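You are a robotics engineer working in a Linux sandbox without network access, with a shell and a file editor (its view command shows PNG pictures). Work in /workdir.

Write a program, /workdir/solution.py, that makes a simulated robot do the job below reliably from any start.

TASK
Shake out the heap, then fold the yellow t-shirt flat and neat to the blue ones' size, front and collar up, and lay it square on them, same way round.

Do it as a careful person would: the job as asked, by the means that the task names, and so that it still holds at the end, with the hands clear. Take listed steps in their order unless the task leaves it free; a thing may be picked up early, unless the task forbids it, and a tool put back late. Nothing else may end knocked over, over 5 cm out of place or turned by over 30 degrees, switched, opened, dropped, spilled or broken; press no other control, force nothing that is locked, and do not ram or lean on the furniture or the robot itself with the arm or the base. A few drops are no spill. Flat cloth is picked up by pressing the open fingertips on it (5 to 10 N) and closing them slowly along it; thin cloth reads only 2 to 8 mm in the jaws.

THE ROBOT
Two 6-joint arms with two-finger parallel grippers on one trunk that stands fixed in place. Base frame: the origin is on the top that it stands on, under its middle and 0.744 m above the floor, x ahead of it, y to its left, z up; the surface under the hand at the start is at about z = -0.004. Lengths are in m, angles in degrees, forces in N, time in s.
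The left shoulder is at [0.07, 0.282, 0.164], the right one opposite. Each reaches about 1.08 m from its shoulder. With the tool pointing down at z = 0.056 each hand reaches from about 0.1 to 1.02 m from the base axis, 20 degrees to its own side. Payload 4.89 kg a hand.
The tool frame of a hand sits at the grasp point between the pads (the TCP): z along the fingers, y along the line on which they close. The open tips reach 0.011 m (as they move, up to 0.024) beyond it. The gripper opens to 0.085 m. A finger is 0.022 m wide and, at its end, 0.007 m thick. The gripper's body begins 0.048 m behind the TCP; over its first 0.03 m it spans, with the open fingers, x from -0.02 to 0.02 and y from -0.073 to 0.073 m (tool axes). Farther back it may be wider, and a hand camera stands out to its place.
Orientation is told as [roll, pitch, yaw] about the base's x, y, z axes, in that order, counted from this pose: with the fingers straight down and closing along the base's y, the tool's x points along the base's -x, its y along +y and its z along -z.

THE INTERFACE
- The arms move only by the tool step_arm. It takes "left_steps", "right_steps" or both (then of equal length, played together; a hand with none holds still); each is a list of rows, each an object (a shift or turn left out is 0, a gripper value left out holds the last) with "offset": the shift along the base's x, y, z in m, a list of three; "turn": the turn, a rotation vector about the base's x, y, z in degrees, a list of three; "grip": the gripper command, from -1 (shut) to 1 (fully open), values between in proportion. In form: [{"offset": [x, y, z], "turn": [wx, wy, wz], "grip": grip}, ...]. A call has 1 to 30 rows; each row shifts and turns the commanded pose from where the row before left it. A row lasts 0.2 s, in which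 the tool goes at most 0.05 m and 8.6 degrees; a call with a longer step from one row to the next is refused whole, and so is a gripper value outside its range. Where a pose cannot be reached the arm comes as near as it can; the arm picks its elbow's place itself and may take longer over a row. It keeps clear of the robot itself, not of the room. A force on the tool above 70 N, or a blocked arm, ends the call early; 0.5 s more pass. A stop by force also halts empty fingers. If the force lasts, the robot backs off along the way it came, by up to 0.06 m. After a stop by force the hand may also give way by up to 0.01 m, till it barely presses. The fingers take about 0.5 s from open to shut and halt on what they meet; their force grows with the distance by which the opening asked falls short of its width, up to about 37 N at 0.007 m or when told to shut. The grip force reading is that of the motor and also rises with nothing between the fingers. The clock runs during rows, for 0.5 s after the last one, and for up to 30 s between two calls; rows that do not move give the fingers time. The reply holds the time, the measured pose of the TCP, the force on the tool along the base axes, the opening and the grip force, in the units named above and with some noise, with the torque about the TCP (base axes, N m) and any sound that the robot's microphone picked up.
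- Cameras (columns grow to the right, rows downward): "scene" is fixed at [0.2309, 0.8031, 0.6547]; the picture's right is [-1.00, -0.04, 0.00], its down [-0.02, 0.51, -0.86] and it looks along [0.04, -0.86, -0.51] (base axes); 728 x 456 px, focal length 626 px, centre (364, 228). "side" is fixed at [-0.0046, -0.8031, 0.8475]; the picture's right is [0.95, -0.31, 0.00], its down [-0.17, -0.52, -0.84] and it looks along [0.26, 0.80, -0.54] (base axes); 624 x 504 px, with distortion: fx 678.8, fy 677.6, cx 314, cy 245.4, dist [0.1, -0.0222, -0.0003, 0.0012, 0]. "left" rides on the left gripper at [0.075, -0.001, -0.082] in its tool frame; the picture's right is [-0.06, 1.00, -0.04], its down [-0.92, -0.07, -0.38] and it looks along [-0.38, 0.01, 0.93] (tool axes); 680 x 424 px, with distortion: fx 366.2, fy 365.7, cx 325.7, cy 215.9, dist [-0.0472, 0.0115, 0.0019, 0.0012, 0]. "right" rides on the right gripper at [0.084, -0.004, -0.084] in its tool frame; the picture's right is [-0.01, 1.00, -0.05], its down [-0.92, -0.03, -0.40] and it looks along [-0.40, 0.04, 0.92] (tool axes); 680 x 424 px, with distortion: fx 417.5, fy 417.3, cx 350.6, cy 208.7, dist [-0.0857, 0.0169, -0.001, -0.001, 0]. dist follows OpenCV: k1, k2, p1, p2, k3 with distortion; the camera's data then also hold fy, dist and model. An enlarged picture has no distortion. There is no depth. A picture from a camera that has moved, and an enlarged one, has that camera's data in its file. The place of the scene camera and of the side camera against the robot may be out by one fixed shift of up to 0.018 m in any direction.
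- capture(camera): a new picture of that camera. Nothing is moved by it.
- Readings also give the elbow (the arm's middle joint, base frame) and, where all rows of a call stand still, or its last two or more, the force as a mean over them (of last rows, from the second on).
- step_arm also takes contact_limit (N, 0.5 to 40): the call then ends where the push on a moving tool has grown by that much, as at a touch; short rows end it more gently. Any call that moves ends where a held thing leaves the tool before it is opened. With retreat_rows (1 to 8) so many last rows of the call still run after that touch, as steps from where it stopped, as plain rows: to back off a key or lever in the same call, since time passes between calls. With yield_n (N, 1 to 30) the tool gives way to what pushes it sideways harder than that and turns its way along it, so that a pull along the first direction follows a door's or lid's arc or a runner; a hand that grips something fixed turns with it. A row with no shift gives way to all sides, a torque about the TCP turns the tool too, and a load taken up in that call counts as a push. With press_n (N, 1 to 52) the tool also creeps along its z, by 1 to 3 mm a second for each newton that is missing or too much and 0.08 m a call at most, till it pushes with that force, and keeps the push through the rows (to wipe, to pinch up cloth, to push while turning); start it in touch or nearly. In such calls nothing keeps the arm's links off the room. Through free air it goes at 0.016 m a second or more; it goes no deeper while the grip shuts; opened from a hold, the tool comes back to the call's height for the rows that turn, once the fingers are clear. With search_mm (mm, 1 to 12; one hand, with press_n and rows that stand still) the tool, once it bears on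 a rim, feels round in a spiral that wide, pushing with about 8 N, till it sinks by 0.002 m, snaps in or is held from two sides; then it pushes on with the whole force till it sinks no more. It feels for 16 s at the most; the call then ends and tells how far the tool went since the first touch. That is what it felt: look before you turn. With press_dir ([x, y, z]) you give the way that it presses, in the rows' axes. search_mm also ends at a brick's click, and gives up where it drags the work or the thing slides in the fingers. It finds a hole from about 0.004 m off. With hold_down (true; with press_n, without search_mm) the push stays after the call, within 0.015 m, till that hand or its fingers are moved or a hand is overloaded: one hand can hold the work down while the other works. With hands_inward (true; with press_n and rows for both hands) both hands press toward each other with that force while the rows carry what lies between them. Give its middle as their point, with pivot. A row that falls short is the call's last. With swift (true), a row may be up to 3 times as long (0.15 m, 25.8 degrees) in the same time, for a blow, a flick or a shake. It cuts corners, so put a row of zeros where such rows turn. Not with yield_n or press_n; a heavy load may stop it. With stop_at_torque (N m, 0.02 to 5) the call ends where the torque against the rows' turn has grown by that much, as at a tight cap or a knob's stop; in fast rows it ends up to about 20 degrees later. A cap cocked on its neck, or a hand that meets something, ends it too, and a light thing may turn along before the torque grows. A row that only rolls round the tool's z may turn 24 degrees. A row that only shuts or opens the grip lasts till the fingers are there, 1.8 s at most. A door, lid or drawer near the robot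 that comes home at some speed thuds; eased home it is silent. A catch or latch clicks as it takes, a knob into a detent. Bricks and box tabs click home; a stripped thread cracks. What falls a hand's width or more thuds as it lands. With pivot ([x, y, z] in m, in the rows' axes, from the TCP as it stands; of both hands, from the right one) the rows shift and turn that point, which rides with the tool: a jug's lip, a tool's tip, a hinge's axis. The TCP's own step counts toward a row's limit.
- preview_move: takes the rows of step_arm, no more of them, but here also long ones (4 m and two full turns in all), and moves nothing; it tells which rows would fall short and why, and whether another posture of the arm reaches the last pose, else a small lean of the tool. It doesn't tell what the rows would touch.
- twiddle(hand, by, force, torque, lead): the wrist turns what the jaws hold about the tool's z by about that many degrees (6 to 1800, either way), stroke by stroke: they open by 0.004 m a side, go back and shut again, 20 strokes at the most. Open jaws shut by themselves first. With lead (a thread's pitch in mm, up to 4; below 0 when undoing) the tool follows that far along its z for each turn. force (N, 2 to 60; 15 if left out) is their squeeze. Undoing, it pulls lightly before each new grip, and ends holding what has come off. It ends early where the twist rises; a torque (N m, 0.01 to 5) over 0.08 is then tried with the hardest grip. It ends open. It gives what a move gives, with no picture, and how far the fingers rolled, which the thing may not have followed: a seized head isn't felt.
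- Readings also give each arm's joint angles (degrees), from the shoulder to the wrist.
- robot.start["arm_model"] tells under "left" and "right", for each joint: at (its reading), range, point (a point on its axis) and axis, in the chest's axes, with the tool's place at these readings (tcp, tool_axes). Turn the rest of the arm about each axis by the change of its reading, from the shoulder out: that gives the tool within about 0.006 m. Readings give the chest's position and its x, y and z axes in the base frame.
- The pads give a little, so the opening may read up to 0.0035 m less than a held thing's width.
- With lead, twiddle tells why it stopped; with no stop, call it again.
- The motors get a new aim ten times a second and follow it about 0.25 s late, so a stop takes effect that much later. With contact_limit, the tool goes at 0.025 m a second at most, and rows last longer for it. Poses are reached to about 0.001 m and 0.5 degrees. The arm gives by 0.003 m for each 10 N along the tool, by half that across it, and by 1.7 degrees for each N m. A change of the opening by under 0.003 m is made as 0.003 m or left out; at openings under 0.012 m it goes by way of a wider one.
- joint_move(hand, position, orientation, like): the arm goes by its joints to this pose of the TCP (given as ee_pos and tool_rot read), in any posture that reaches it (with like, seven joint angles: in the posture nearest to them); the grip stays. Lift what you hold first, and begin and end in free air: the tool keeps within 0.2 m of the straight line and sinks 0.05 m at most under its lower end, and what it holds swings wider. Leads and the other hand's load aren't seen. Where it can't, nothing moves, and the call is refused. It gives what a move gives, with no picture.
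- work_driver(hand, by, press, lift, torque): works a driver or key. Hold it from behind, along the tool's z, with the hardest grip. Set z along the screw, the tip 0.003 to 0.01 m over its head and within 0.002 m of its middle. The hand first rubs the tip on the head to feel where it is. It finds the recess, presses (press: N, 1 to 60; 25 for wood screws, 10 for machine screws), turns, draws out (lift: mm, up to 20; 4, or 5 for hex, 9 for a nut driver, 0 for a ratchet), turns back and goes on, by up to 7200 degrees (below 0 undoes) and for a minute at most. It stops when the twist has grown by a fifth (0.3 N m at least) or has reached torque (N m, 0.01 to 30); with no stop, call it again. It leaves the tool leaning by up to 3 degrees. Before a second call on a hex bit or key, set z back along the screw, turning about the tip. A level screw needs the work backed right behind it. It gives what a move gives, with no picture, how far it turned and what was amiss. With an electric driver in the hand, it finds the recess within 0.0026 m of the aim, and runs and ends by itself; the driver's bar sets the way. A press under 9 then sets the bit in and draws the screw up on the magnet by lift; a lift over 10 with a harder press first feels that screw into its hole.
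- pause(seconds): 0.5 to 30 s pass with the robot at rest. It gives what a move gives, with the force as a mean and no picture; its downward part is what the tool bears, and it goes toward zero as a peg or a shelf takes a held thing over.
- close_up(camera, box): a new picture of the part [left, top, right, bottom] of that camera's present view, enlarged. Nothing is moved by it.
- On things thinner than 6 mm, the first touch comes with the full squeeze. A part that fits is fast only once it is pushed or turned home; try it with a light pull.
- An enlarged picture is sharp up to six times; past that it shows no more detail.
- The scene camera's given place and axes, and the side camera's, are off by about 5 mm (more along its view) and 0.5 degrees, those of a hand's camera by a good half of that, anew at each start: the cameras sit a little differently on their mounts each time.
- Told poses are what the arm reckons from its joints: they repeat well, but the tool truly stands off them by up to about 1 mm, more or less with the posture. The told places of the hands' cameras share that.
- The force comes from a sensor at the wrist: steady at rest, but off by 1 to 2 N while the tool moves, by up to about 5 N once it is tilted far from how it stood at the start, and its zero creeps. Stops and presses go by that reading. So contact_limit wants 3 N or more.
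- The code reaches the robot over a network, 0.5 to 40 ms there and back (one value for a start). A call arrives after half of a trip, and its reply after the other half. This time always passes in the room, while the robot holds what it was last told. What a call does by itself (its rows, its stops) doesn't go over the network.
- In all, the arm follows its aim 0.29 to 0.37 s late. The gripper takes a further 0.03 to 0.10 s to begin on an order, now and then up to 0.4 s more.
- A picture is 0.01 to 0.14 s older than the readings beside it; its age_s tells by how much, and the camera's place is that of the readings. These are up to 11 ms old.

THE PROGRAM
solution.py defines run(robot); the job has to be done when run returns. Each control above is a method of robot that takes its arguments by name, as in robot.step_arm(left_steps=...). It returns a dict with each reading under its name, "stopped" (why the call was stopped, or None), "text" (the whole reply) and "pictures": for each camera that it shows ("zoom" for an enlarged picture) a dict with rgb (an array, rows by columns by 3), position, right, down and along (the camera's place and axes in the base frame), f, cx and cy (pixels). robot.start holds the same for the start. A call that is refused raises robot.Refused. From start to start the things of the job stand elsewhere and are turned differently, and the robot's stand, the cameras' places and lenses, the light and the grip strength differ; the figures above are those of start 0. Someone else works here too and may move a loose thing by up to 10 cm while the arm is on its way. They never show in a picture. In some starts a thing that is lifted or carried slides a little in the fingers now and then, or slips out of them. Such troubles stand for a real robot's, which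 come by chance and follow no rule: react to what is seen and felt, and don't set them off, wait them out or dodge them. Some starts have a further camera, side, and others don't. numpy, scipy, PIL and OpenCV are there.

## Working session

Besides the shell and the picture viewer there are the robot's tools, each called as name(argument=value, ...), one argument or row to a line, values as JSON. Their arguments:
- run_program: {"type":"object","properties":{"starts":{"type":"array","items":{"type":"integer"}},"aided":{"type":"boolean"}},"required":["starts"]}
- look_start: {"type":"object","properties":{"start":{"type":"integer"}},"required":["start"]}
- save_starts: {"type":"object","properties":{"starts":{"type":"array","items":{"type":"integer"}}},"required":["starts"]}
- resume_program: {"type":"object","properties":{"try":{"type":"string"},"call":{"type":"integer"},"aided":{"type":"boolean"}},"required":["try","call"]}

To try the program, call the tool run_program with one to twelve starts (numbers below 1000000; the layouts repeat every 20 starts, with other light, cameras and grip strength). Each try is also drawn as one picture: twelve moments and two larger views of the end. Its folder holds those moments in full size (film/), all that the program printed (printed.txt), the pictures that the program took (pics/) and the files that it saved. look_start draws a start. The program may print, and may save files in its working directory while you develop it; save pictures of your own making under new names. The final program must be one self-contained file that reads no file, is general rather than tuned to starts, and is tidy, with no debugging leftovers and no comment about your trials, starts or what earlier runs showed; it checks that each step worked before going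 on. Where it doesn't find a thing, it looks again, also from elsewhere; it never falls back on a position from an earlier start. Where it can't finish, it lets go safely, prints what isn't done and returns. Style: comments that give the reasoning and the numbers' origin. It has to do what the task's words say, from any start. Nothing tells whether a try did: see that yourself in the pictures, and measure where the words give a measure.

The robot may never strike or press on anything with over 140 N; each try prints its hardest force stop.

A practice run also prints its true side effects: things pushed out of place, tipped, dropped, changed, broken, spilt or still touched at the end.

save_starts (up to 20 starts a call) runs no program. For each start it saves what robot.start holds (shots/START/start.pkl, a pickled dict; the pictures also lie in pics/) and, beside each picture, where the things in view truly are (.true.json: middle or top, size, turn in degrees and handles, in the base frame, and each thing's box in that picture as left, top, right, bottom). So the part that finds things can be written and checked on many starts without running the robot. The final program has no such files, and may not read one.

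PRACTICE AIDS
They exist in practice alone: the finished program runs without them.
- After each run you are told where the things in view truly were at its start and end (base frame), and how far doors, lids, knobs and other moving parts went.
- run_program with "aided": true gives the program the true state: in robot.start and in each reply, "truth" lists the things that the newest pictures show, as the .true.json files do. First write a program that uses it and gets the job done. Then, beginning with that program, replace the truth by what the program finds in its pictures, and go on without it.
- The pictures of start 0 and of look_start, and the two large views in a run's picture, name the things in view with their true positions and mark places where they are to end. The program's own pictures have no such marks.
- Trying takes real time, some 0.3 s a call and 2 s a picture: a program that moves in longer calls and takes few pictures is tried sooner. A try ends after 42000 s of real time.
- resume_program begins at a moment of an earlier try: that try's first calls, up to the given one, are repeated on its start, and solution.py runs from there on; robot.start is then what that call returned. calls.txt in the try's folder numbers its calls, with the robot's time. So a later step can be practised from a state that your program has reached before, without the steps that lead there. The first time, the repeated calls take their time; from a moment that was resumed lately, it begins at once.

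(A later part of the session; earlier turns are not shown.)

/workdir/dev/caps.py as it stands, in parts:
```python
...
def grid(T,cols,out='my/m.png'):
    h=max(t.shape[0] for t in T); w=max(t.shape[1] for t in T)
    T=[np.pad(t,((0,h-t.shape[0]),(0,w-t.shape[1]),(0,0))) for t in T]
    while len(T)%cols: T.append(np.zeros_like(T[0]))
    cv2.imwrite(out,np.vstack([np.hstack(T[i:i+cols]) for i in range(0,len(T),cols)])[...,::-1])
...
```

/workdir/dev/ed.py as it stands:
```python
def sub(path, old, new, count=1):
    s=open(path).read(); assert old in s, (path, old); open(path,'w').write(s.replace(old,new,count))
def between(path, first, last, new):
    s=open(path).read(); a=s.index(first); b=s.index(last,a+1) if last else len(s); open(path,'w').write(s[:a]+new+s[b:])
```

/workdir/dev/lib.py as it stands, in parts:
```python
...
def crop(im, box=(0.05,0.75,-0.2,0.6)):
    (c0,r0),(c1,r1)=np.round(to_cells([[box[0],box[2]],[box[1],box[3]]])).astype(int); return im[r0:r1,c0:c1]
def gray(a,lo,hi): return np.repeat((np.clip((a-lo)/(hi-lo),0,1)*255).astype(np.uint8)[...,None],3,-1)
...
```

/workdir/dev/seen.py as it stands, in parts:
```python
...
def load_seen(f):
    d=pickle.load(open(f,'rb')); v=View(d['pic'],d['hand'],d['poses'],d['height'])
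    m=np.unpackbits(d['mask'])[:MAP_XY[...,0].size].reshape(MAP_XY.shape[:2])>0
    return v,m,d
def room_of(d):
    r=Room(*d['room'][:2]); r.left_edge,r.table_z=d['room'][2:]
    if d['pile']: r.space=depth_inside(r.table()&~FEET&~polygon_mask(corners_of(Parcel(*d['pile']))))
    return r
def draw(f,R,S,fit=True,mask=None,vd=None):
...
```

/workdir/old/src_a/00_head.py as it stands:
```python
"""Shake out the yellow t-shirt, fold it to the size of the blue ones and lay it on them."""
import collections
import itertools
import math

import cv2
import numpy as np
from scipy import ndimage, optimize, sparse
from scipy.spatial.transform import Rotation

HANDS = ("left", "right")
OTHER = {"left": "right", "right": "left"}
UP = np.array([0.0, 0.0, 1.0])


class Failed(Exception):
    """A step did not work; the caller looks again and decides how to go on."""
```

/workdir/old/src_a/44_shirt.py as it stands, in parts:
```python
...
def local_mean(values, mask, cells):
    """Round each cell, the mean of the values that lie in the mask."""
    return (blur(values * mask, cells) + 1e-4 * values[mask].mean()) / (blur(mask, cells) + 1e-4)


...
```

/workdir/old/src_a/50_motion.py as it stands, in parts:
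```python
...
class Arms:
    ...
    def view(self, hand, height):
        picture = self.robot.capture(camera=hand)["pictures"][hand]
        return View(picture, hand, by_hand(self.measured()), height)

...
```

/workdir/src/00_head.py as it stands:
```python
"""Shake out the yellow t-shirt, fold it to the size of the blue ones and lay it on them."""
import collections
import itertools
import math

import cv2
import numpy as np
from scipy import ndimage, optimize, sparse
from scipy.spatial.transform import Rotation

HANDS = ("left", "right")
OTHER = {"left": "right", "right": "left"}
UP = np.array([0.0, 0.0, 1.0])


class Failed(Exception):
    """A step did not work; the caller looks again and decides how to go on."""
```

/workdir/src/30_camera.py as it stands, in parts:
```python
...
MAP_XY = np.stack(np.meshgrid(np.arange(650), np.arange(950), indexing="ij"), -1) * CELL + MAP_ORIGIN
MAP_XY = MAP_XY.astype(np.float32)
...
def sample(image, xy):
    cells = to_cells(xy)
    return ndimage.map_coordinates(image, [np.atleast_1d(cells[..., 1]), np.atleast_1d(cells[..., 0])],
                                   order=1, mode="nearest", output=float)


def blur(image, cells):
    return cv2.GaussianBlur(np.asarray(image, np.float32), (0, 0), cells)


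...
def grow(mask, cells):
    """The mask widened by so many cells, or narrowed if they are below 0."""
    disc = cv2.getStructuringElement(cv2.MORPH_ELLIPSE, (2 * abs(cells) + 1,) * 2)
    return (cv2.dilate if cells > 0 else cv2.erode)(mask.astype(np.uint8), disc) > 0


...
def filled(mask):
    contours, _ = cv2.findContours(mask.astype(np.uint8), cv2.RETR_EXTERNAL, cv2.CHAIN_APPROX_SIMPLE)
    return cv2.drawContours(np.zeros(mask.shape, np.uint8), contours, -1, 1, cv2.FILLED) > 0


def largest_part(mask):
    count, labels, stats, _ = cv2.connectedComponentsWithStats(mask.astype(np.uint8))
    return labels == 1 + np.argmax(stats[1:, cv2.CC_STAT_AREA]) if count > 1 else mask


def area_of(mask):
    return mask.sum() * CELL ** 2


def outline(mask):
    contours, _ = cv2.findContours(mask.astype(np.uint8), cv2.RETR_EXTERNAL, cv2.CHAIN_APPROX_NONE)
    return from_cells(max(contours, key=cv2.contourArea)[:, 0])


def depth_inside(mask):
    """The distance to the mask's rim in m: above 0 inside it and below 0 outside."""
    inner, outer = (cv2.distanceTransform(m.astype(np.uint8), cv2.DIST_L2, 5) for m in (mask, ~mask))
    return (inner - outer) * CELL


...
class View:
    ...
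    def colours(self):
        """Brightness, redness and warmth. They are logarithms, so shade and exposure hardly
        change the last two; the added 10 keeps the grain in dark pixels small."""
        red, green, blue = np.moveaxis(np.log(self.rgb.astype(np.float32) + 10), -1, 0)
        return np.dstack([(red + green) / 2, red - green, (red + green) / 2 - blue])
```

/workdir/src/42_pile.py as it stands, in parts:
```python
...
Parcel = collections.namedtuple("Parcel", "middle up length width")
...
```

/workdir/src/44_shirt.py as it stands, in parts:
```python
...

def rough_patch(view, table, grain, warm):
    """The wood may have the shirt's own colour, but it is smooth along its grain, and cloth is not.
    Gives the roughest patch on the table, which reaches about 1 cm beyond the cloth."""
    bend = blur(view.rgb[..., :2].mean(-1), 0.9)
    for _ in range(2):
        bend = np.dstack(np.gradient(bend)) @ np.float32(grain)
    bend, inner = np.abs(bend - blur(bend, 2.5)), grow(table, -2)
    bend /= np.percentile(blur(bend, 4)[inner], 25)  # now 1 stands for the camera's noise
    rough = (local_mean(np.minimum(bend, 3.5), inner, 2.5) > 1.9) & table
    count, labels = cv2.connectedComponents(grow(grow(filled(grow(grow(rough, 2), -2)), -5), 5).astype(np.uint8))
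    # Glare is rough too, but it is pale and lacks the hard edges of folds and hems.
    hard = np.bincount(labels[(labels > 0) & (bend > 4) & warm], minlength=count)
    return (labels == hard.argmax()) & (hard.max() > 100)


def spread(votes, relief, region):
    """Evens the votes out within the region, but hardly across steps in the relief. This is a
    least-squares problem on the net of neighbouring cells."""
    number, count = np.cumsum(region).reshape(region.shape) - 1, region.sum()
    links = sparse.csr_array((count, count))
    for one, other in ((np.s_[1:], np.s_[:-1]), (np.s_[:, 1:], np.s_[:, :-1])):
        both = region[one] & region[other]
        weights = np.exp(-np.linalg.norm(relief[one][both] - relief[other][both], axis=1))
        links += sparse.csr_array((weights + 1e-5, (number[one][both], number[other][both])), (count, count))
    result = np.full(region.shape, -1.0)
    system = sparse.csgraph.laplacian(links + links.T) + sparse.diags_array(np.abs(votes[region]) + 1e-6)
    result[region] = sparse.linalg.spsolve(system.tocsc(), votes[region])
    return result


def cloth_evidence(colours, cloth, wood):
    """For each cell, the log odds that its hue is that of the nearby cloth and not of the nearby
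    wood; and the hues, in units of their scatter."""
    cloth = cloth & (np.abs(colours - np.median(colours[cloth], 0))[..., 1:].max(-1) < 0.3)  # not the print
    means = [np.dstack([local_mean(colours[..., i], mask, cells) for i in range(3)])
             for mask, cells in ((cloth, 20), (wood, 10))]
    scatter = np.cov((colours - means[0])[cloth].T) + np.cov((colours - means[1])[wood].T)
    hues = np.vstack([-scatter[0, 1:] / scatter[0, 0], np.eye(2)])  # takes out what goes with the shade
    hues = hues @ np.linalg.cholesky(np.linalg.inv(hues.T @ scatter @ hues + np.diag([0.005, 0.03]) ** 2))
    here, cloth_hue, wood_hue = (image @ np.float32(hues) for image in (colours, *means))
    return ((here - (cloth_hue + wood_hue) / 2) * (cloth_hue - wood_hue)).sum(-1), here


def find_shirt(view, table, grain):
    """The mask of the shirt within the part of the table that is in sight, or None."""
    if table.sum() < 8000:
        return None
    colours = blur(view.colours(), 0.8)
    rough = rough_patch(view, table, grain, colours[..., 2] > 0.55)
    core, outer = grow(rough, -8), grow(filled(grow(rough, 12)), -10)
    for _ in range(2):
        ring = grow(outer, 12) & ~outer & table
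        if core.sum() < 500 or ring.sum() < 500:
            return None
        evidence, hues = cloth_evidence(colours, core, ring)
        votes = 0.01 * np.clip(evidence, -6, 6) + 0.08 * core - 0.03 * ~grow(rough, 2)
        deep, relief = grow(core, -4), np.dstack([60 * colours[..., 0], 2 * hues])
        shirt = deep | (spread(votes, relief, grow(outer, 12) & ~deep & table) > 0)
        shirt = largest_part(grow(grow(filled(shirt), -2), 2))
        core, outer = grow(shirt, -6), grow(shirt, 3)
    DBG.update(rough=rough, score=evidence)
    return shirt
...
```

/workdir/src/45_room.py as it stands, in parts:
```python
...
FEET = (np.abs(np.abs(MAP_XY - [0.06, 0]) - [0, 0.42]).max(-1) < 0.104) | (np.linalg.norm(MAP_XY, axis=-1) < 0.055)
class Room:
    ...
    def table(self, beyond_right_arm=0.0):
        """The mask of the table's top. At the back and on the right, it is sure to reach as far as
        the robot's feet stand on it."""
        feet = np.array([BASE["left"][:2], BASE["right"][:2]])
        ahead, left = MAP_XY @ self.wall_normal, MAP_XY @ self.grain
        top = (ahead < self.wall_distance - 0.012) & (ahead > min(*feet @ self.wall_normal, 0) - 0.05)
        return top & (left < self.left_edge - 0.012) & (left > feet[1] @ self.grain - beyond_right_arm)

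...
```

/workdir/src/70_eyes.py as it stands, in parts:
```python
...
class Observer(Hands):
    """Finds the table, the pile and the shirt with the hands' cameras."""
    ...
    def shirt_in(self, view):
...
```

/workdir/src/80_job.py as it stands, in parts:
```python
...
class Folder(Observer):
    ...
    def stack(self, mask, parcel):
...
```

View /workdir/my/m1.png

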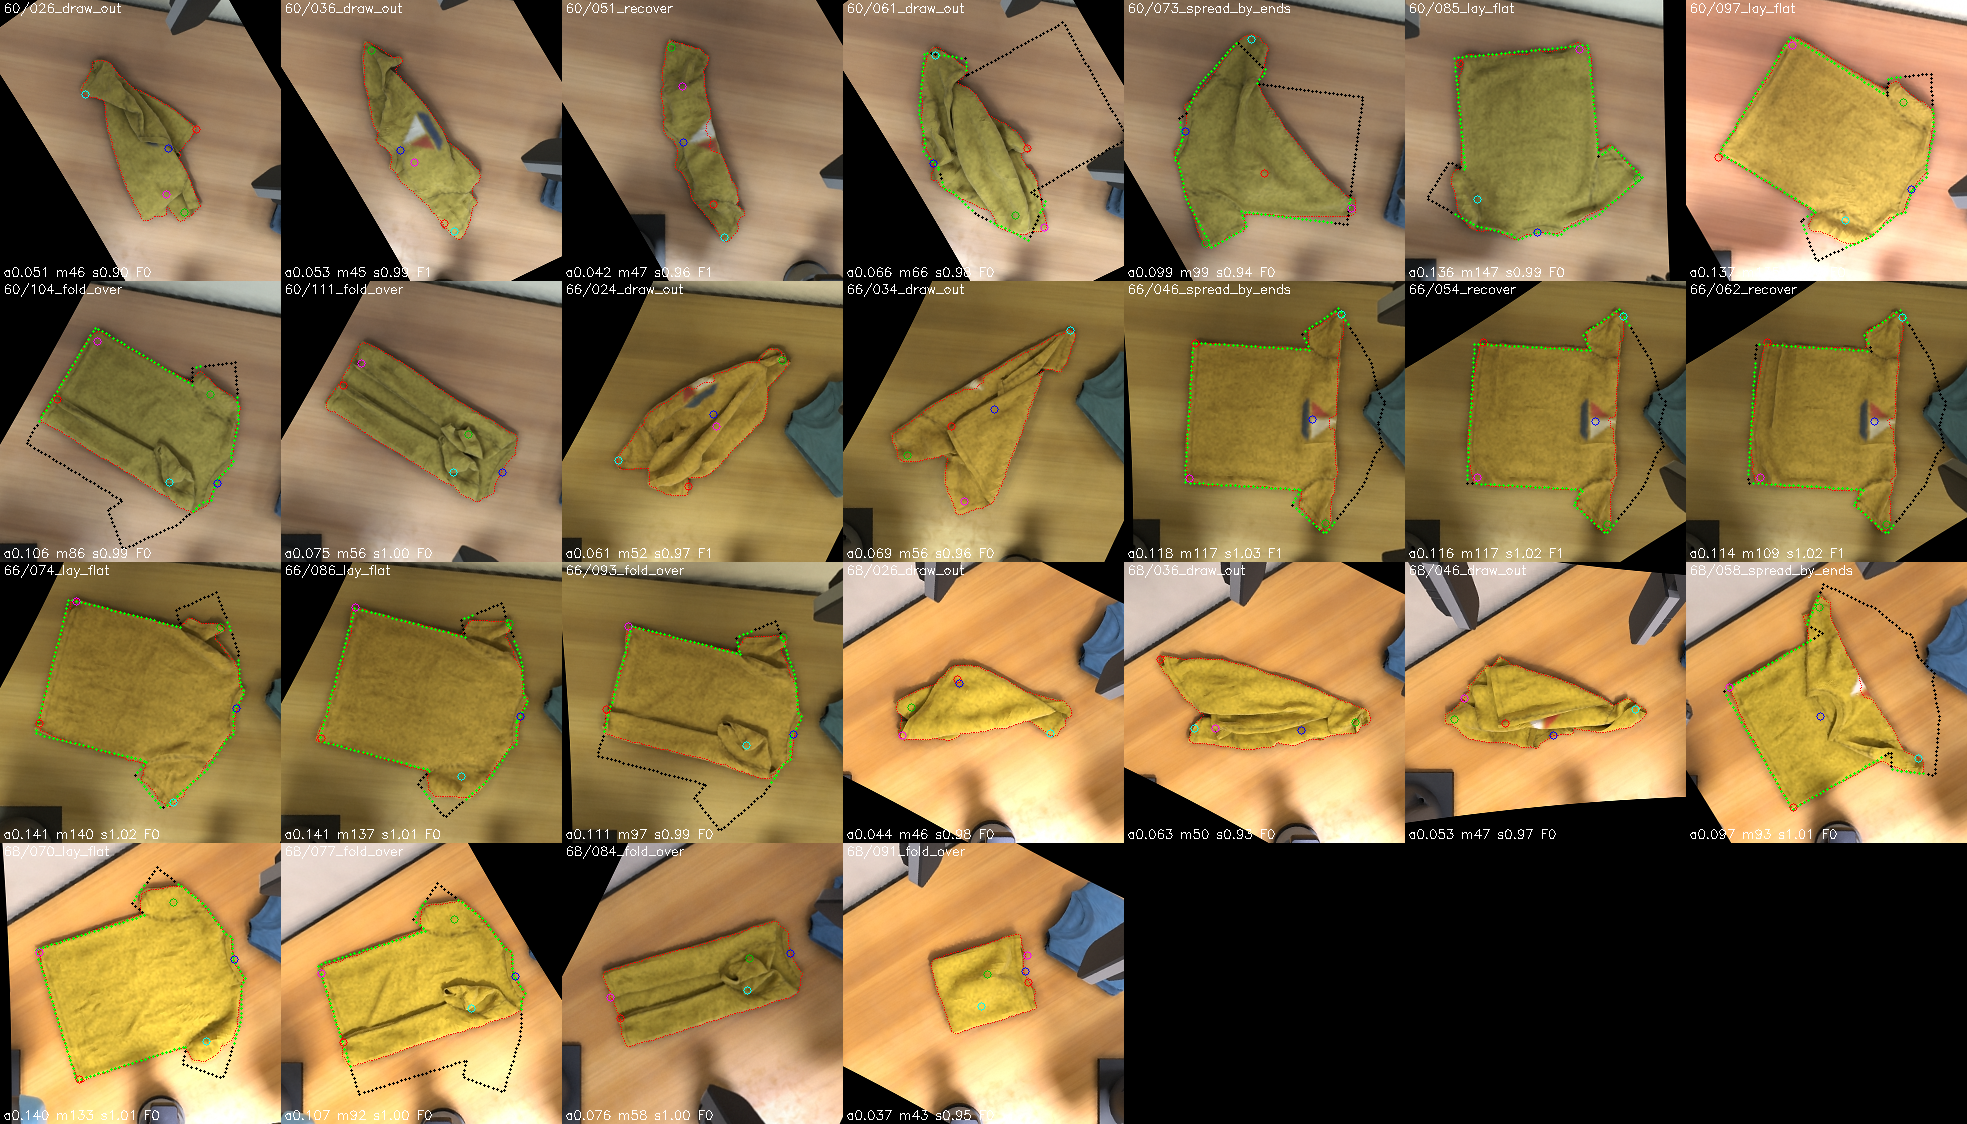

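View /workdir/my/m.png

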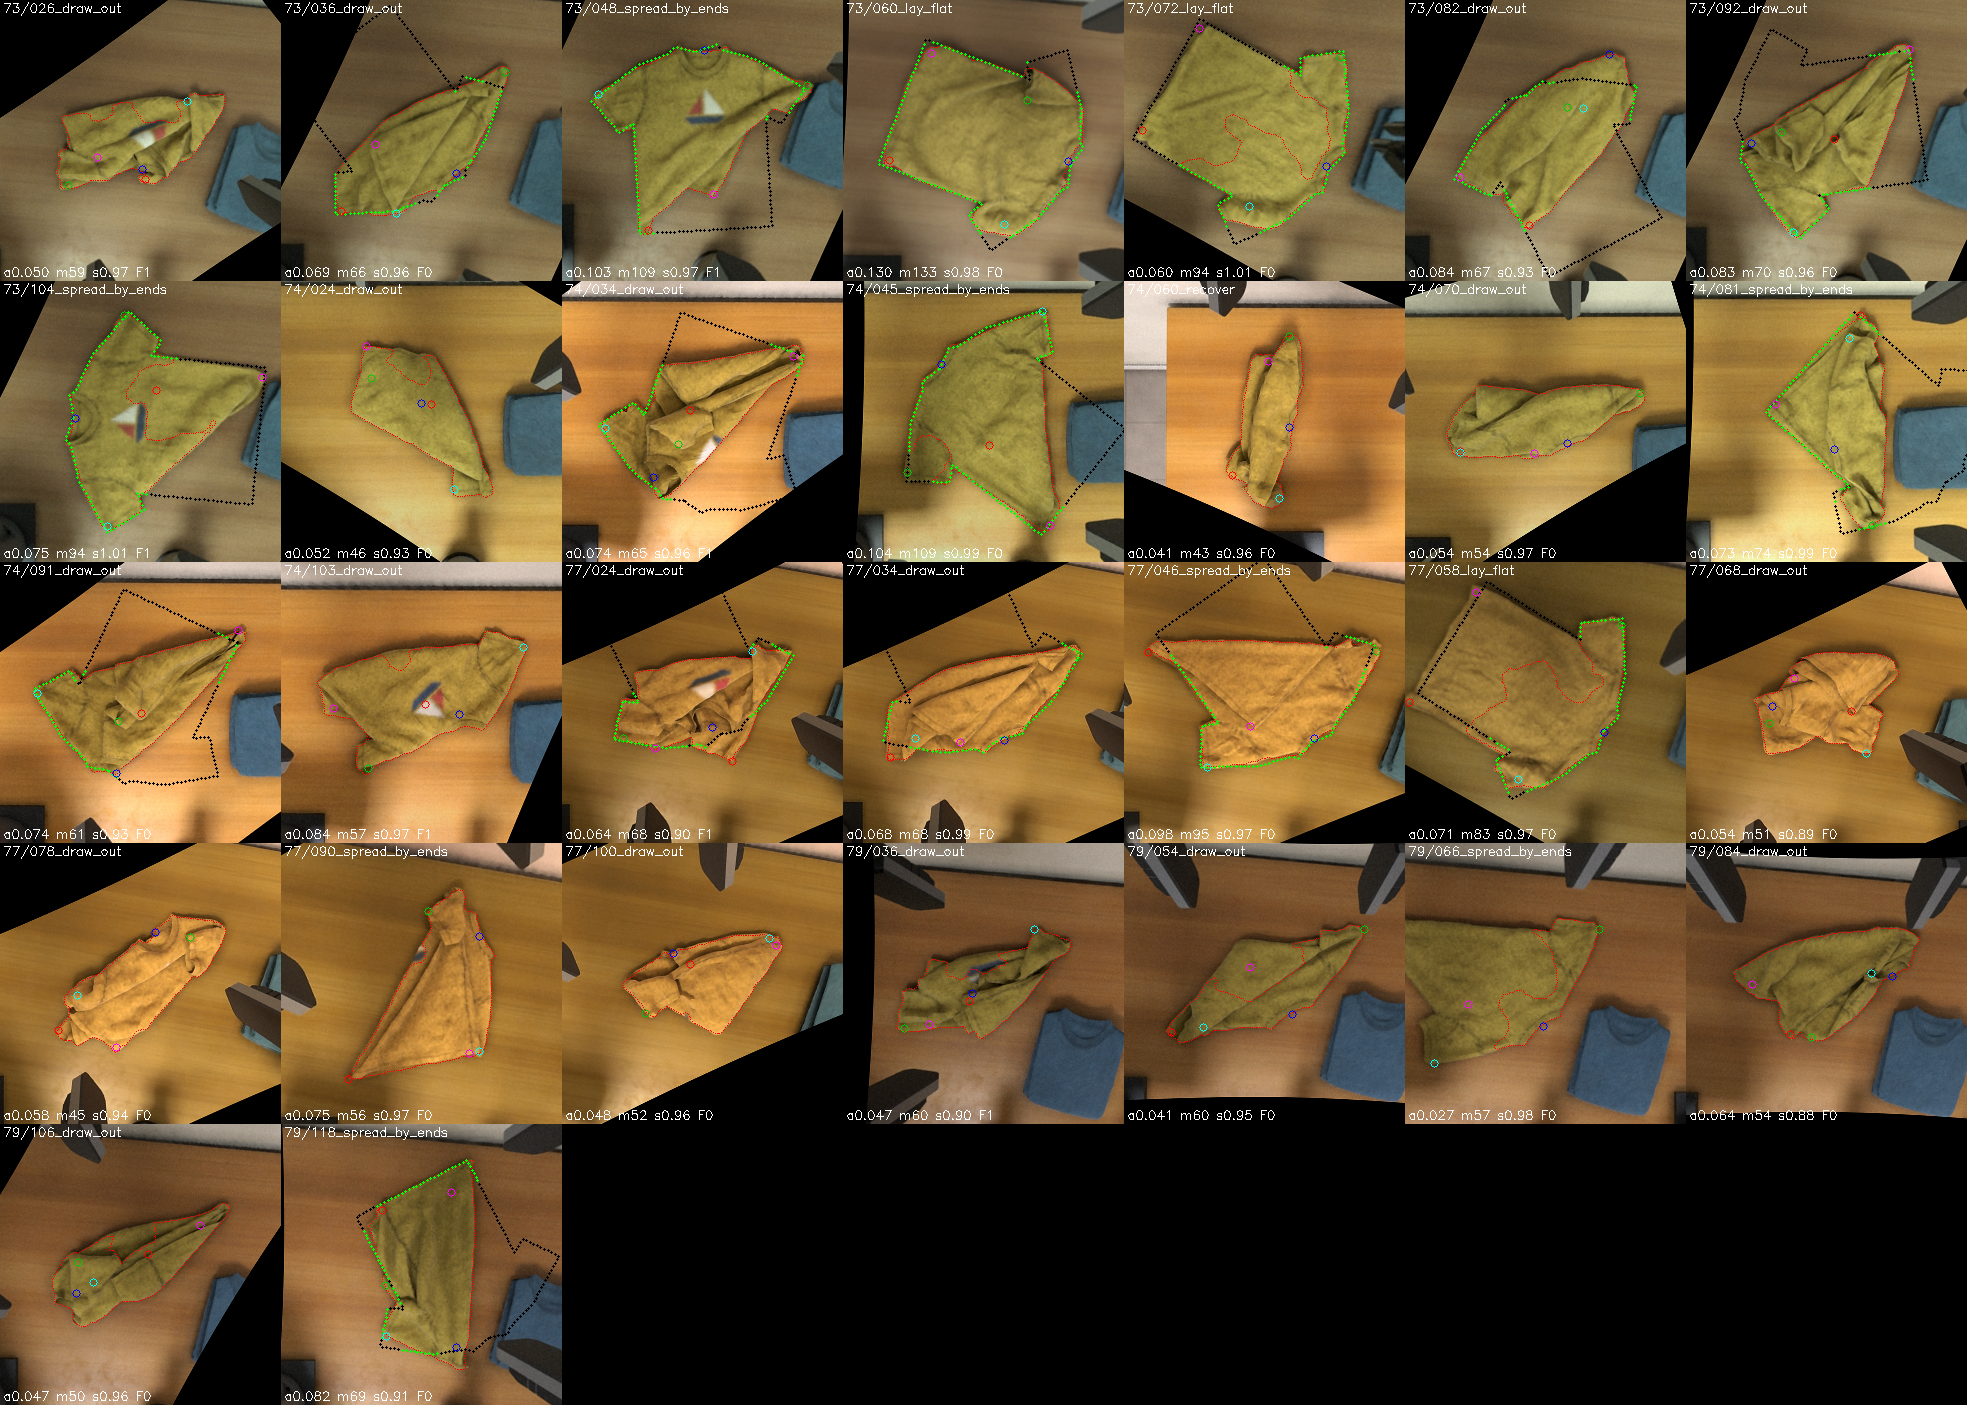

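```bash
cd /workdir && cat > dev/t18.py <<'EOF'
exec(open('/workdir/dev/seen.py').read().split("if __name__")[0])
T=[]
for k in sys.argv[1:]:
    s,n=k.split('/'); f=glob.glob(f'runs/014_start{s}/seen_{n}*')[0]
    v,m,d=load_seen(f); r=room_of(d); c=np.mean(d['truth']['shirt']['own_corners'],0); box=(max(c[0]-0.33,-0.3),c[0]+0.33,c[1]-0.33,c[1]+0.33)
    col=v.colours(); t=r.table(0.25)&v.seen&~FEET; g=np.float32(r.grain)
    def D(a,u): return np.dstack(np.gradient(a))@np.float32(u)
    L=col[...,0]; ims=[v.rgb]
    for sg in (0.9,1.8):
        b=D(D(blur(L,sg),g),g); b=np.abs(b-blur(b,2.5*sg)); b/=np.percentile(blur(b,4)[t],15); ims.append(gray(blur(np.minimum(b,4),3),0.8,3))
    val=blur(L,3)-blur(L,1); ims.append(gray(val,-0.03,0.06))
    for i,w in ((1,0.15),(2,0.4)):
        a=blur(col[...,i],1.2); md=np.median(a[t]); ims.append(gray(a,md-w,md+w))
    T+=[cv2.resize(crop(i*v.seen[...,None],box),(310,310),interpolation=cv2.INTER_AREA) for i in ims]
grid(T,6)
EOF
python3 dev/t18.py 73/072 77/058 79/066 78/058 64/078 74/045
```

```text
(no output)
```

View /workdir/my/m.png

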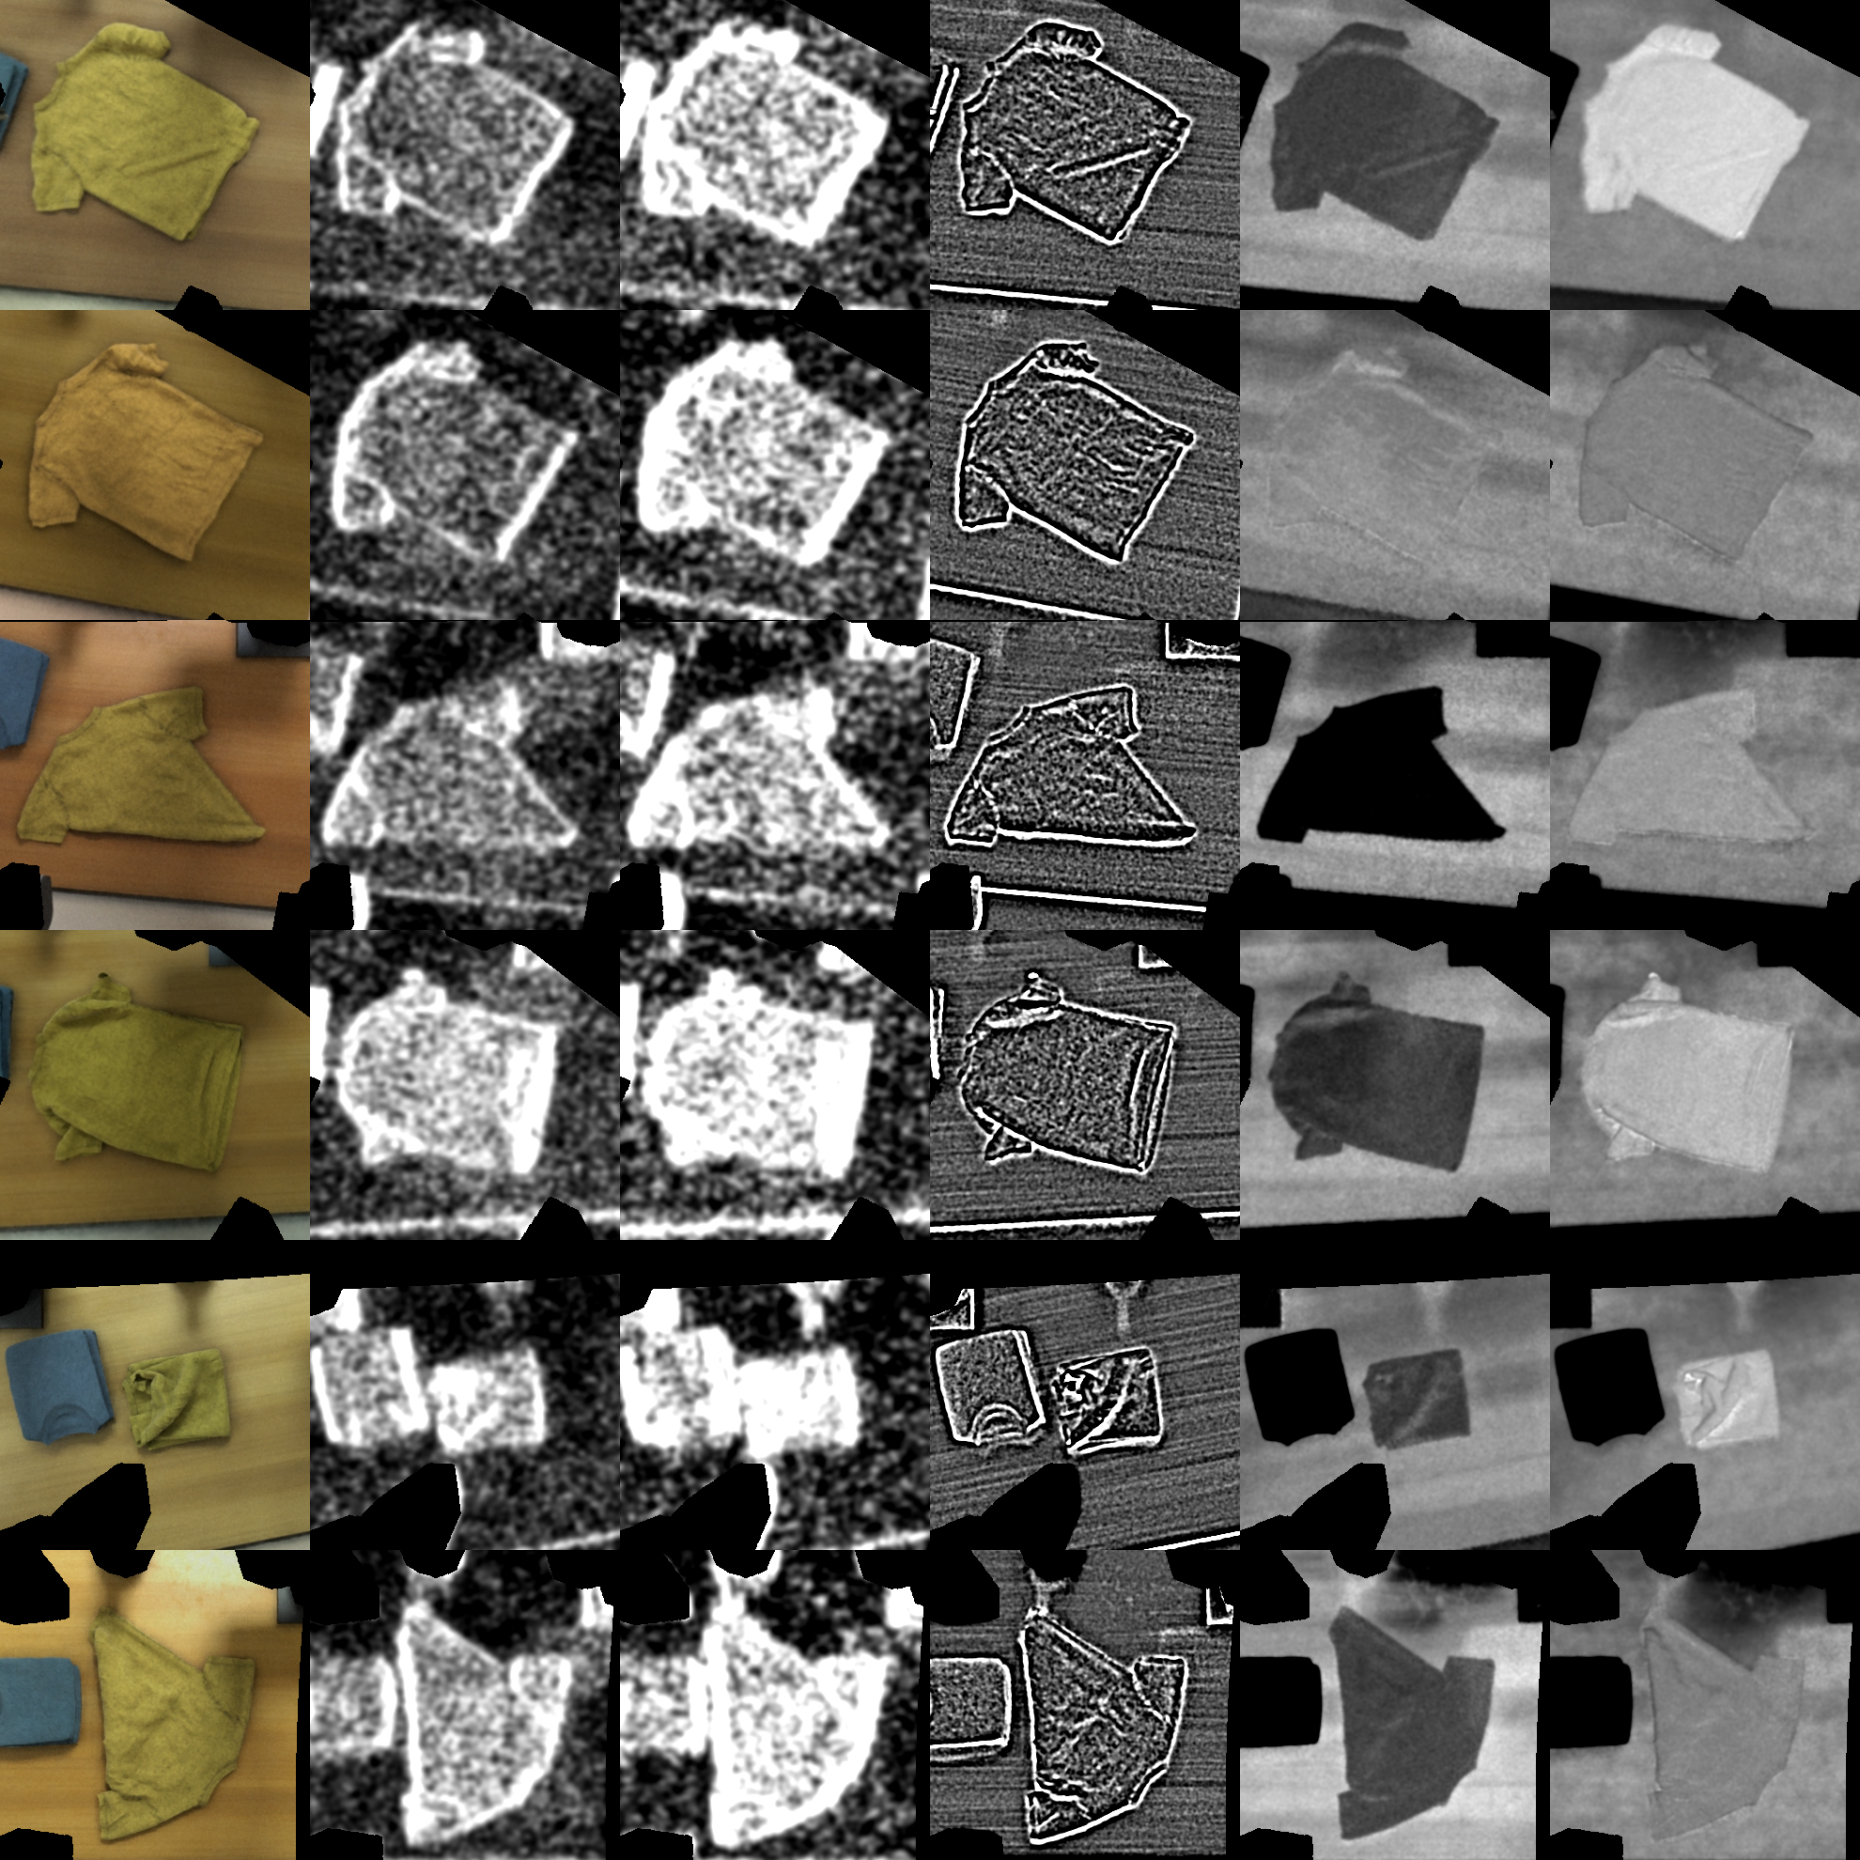

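```bash
cd /workdir && cat > /tmp/e.py <<'EOF'
exec(open('dev/ed.py').read())
between('src/44_shirt.py','def rough_patch','def spread','''def rough_patch(view, table, grain, warm):
    """The wood may have the shirt's own colour, but it is smooth along its grain, and cloth is mottled.
    Gives the roughest patch on the table, which reaches about 1.5 cm beyond the cloth."""
    bend = blur(np.sqrt(view.rgb[..., :2].mean(-1)), 1.7)  # the root evens out the camera's noise
    for _ in range(2):
        bend = np.dstack(np.gradient(bend)) @ np.float32(grain)
    bend, inner = np.abs(bend - blur(bend, 4)), grow(table, -4)
    bend /= np.percentile(blur(bend, 5)[inner], 20)  # now 1 stands for that noise
    rough = (local_mean(np.minimum(bend, 3.5), inner, 3.5) > 1.85) & table
    count, labels = cv2.connectedComponents(grow(grow(filled(grow(grow(rough, 2), -2)), -8), 8).astype(np.uint8))
    # Glare is rough too, but it is pale and lacks the hard edges of folds and hems.
    hard = np.bincount(labels[(labels > 0) & (bend > 8) & warm & inner], minlength=count)
    return (labels == hard.argmax()) & (hard.max() > 100)


''')
sub('src/44_shirt.py','core, outer = grow(rough, -8), grow(filled(grow(rough, 12)), -10)','core, outer = grow(rough, -12), grow(filled(grow(rough, 12)), -12)')
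sub('src/44_shirt.py','- 0.03 * ~grow(rough, 2)','- 0.03 * ~rough')
EOF
python3 /tmp/e.py; cat > dev/seg.py <<'EOF'
# re-run the shirt finder on saved views; cache masks in /tmp/seg_TAG.pkl ; show those that differ most from the reference
exec(open('/workdir/dev/seen.py').read().split("if __name__")[0])
from multiprocessing import Pool
cv2.setNumThreads(1)
def refind(f):
    v,m,d=load_seen(f); o=Observer.__new__(Observer); o.room=room_of(d); o.pile=Parcel(*d['pile']); return v,o.shirt_in(v),d
def job(f):
    m=refind(f)[1]; return np.packbits(m if m is not None else np.zeros(MAP_XY.shape[:2],bool))
un=lambda p: np.unpackbits(p)[:MAP_XY[...,0].size].reshape(MAP_XY.shape[:2])>0
def dist(a,b):
    if not a.any() or not b.any(): return 1.0
    return max(np.abs(sample(depth_inside(a),outline(b))).max(),np.abs(sample(depth_inside(b),outline(a))).max())
if __name__=='__main__':
    tag,ref=sys.argv[1:3]; fs=sys.argv[3:]
    with Pool(2) as p: R=dict(zip(fs,p.map(job,fs)))
    pickle.dump(R,open(f'/workdir/my/seg_{tag}.pkl','wb'))
    REF=pickle.load(open(f'/workdir/my/seg_{ref}.pkl','rb')) if ref!='-' else {}
    old=lambda f: un(REF[f] if f in REF else pickle.load(open(f,'rb'))['mask'])
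    D=sorted(((dist(un(R[f]),old(f)),f) for f in fs),reverse=True); print(len(D),np.round([d for d,f in D[:40]],3))
    T=[]
    for dd,f in D[:24]:
        if dd<0.007: break
        m=un(R[f]); T.append(draw(f,0.3,1.05,False,m if m.any() else old(f)))
    if T: grid(T,6)
EOF
time OMP_NUM_THREADS=1 OPENBLAS_NUM_THREADS=1 python3 dev/seg.py a - runs/014*/seen*yellow*
```

```text
106 [0.341 0.212 0.202 0.153 0.142 0.111 0.111 0.101 0.099 0.08  0.076 0.072 0.069 0.068 0.066 0.058 0.058 0.052 0.052 0.051 0.049 0.049 0.044 0.042 0.03  0.023 0.022 0.02  0.018 0.017 0.016 0.014 0.014
 0.013 0.012 0.012 0.012 0.012 0.012 0.012]
real	0m36.573s
user	1m5.775s
sys	0m1.451s
```

View /workdir/my/m.png

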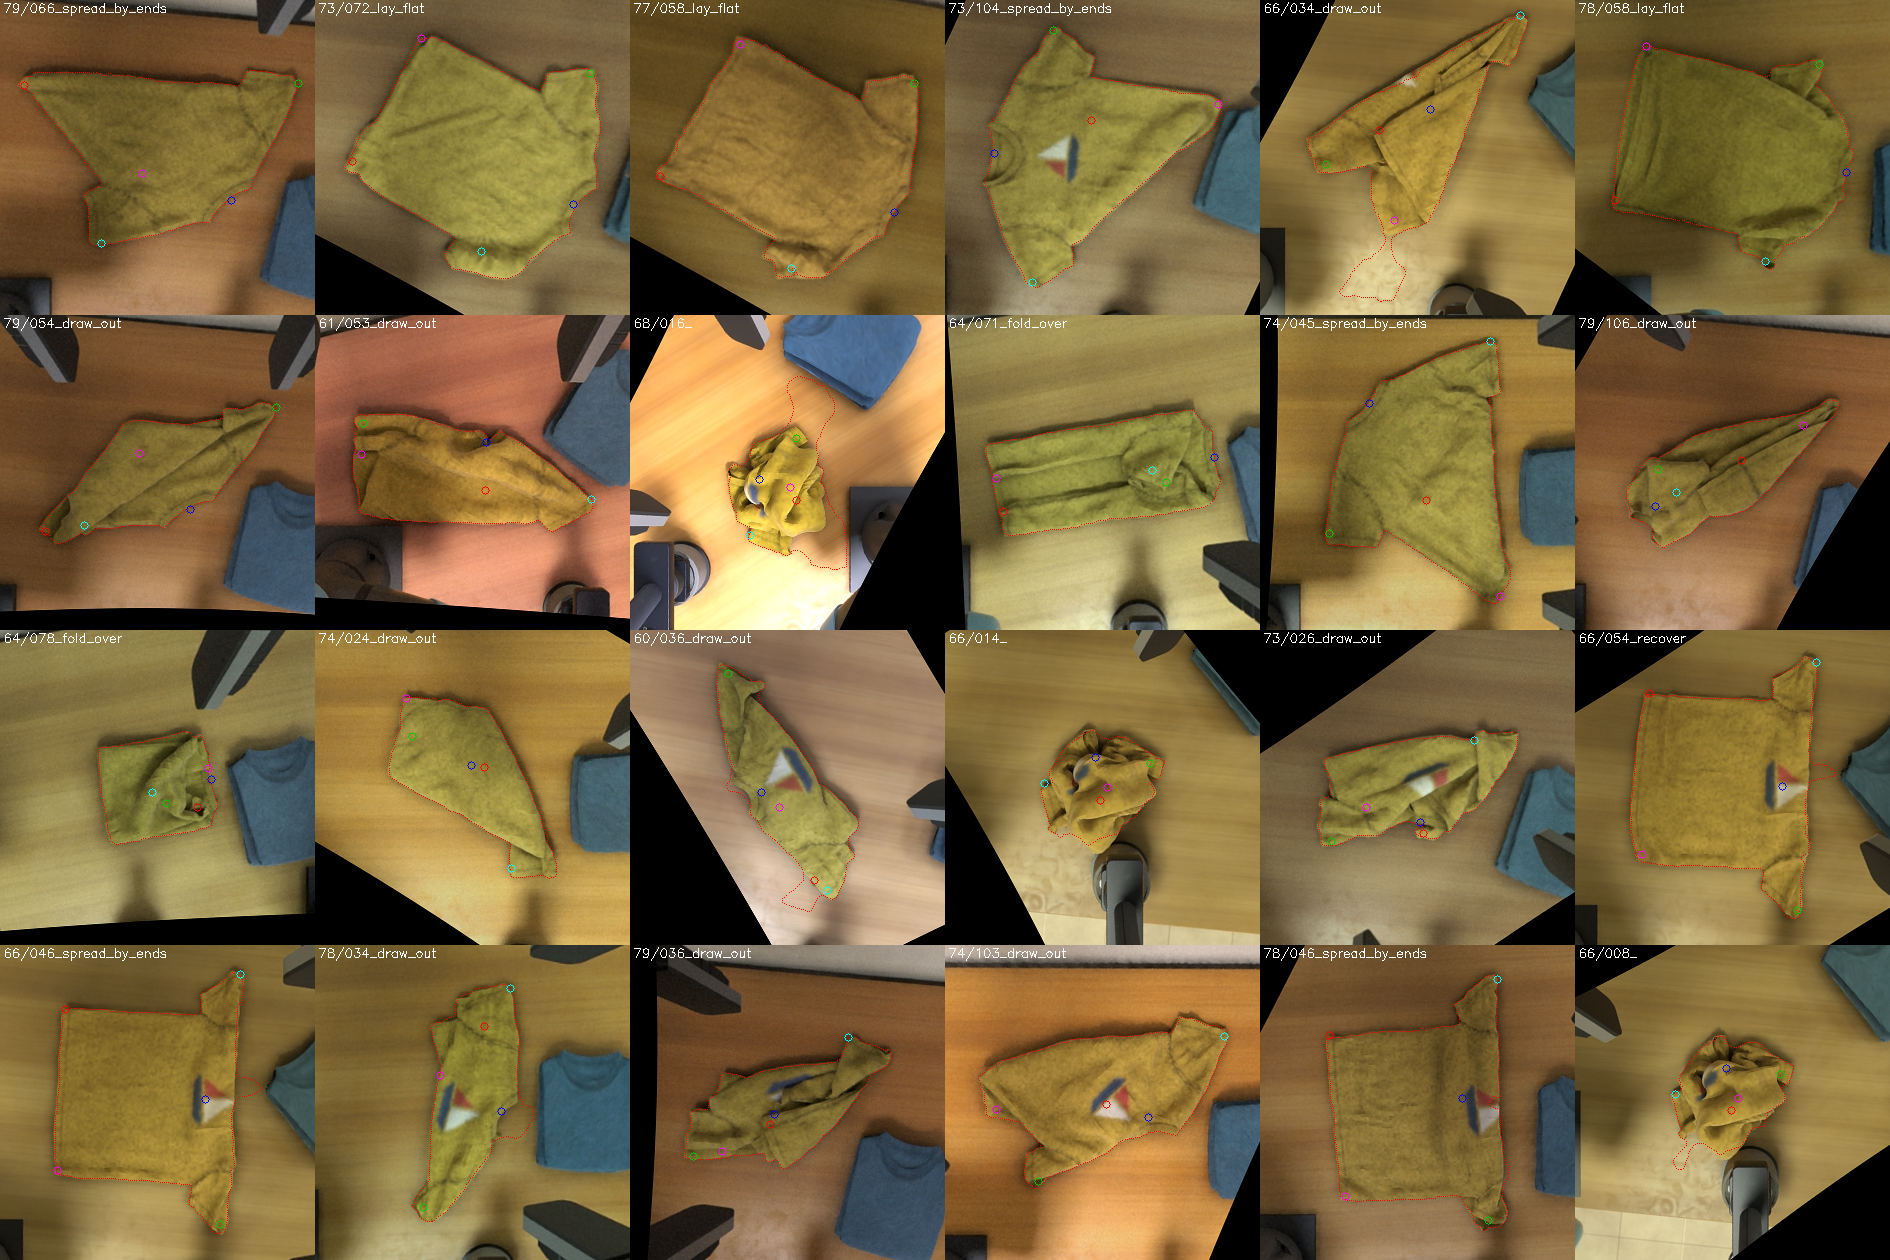

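```bash
cd /workdir && cat > /tmp/e.py <<'EOF'
exec(open('dev/ed.py').read())
between('src/44_shirt.py','def spread','def cloth_evidence','''def best_region(votes, relief):
    """The region that gathers the most votes for the length of its rim. A cell of rim costs 1, but
    next to nothing where the relief rises steeply inward. Solved by Chambolle and Pock's iteration."""
    def slopes(image):
        return np.stack([np.roll(image, -1, axis) - image for axis in (0, 1)])

    rise = slopes(relief)
    rise *= 0.96 / np.sqrt(1 + (rise ** 2).sum(0))
    share = ahead = np.float32(votes > 0)
    flow = np.zeros_like(rise)
    for _ in range(500):
        flow += 0.25 * slopes(ahead)
        flow /= np.maximum(1, cv2.magnitude(*flow))
        push = flow - rise
        gain = votes + push[0] - np.roll(push[0], 1, 0) + push[1] - np.roll(push[1], 1, 1)
        share, before = np.clip(share + 0.5 * gain, 0, 1), share
        ahead = 2 * share - before
    return share > 0.5


''')
between('src/44_shirt.py','def cloth_evidence',None,'''def cloth_hue(colours, cloth, wood):
    """For each cell, how far its hue lies toward that of the nearby cloth from halfway to that of
    the nearby wood, and how far those two lie apart; both in units of their scatter."""
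    cloth = cloth & (np.abs(colours - np.median(colours[cloth], 0))[..., 1:].max(-1) < 0.3)  # not the print
    means = [np.dstack([local_mean(colours[..., i], mask, cells) for i in range(3)])
             for mask, cells in ((cloth, 25), (wood, 10))]
    scatter = np.cov((colours - means[0])[cloth].T) + np.cov((colours - means[1])[wood].T)
    hues = np.vstack([-scatter[0, 1:] / scatter[0, 0], np.eye(2)])  # takes out what goes with the shade
    hues = hues @ np.linalg.cholesky(np.linalg.inv(hues.T @ scatter @ hues + np.diag([0.005, 0.03]) ** 2))
    here, of_cloth, of_wood = (image @ np.float32(hues) for image in (colours, *means))
    apart = np.linalg.norm(of_cloth - of_wood, axis=-1) + 1e-6
    return np.vecdot(here - (of_cloth + of_wood) / 2, of_cloth - of_wood) / apart, apart


def find_shirt(view, table, grain):
    """The mask of the shirt within the part of the table that is in sight, or None. At its rim the
    hue may change, and the brightness always rises out of a thin shadow."""
    if grow(table, -4).sum() < 8000:
        return None
    colours = blur(view.colours(), 0.8)
    rough = rough_patch(view, table, grain, colours[..., 2] > 0.55)
    if not rough.any():
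        return None
    box = ndimage.find_objects(np.uint8(grow(rough, 16)))[0]
    colours, rough, table = colours[box], rough[box], table[box]
    core, outer = grow(rough, -12), rough
    for _ in range(2):
        ring = grow(outer, 12) & ~outer & table
        if core.sum() < 300 or ring.sum() < 500:
            return None
        hue, apart = cloth_hue(colours, core, ring)
        votes = 0.02 * np.clip(hue * apart, -6, 6) + 0.05 * grow(rough, -5) - 0.05 * ~rough
        relief = 50 * colours[..., 0] + 1.5 * np.clip(hue, -apart / 2, apart / 2)
        shirt = best_region(np.float32(np.where(table & grow(rough, 14), votes, -1)), np.float32(relief))
        shirt = largest_part(grow(grow(filled(shirt), -2), 2))
        core, outer = grow(shirt, -6), grow(shirt, 3)
    mask = np.zeros(view.seen.shape, bool)
    mask[box] = shirt
    return mask if area_of(mask) > 0.004 else None
''')
sub('src/00_head.py',', sparse','')
EOF
python3 /tmp/e.py; export OMP_NUM_THREADS=1 OPENBLAS_NUM_THREADS=1; time python3 dev/seg.py b a runs/014*/seen*yellow*
```

```text
106 [0.143 0.088 0.087 0.076 0.069 0.062 0.057 0.051 0.049 0.045 0.035 0.031 0.03  0.03  0.025 0.022 0.022 0.022 0.022 0.02  0.02  0.018 0.018 0.018 0.017 0.017 0.017 0.017 0.016 0.016 0.014 0.014 0.014
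 0.014 0.013 0.013 0.013 0.012 0.012 0.012]
real	0m23.586s
user	0m41.449s
sys	0m1.238s
```

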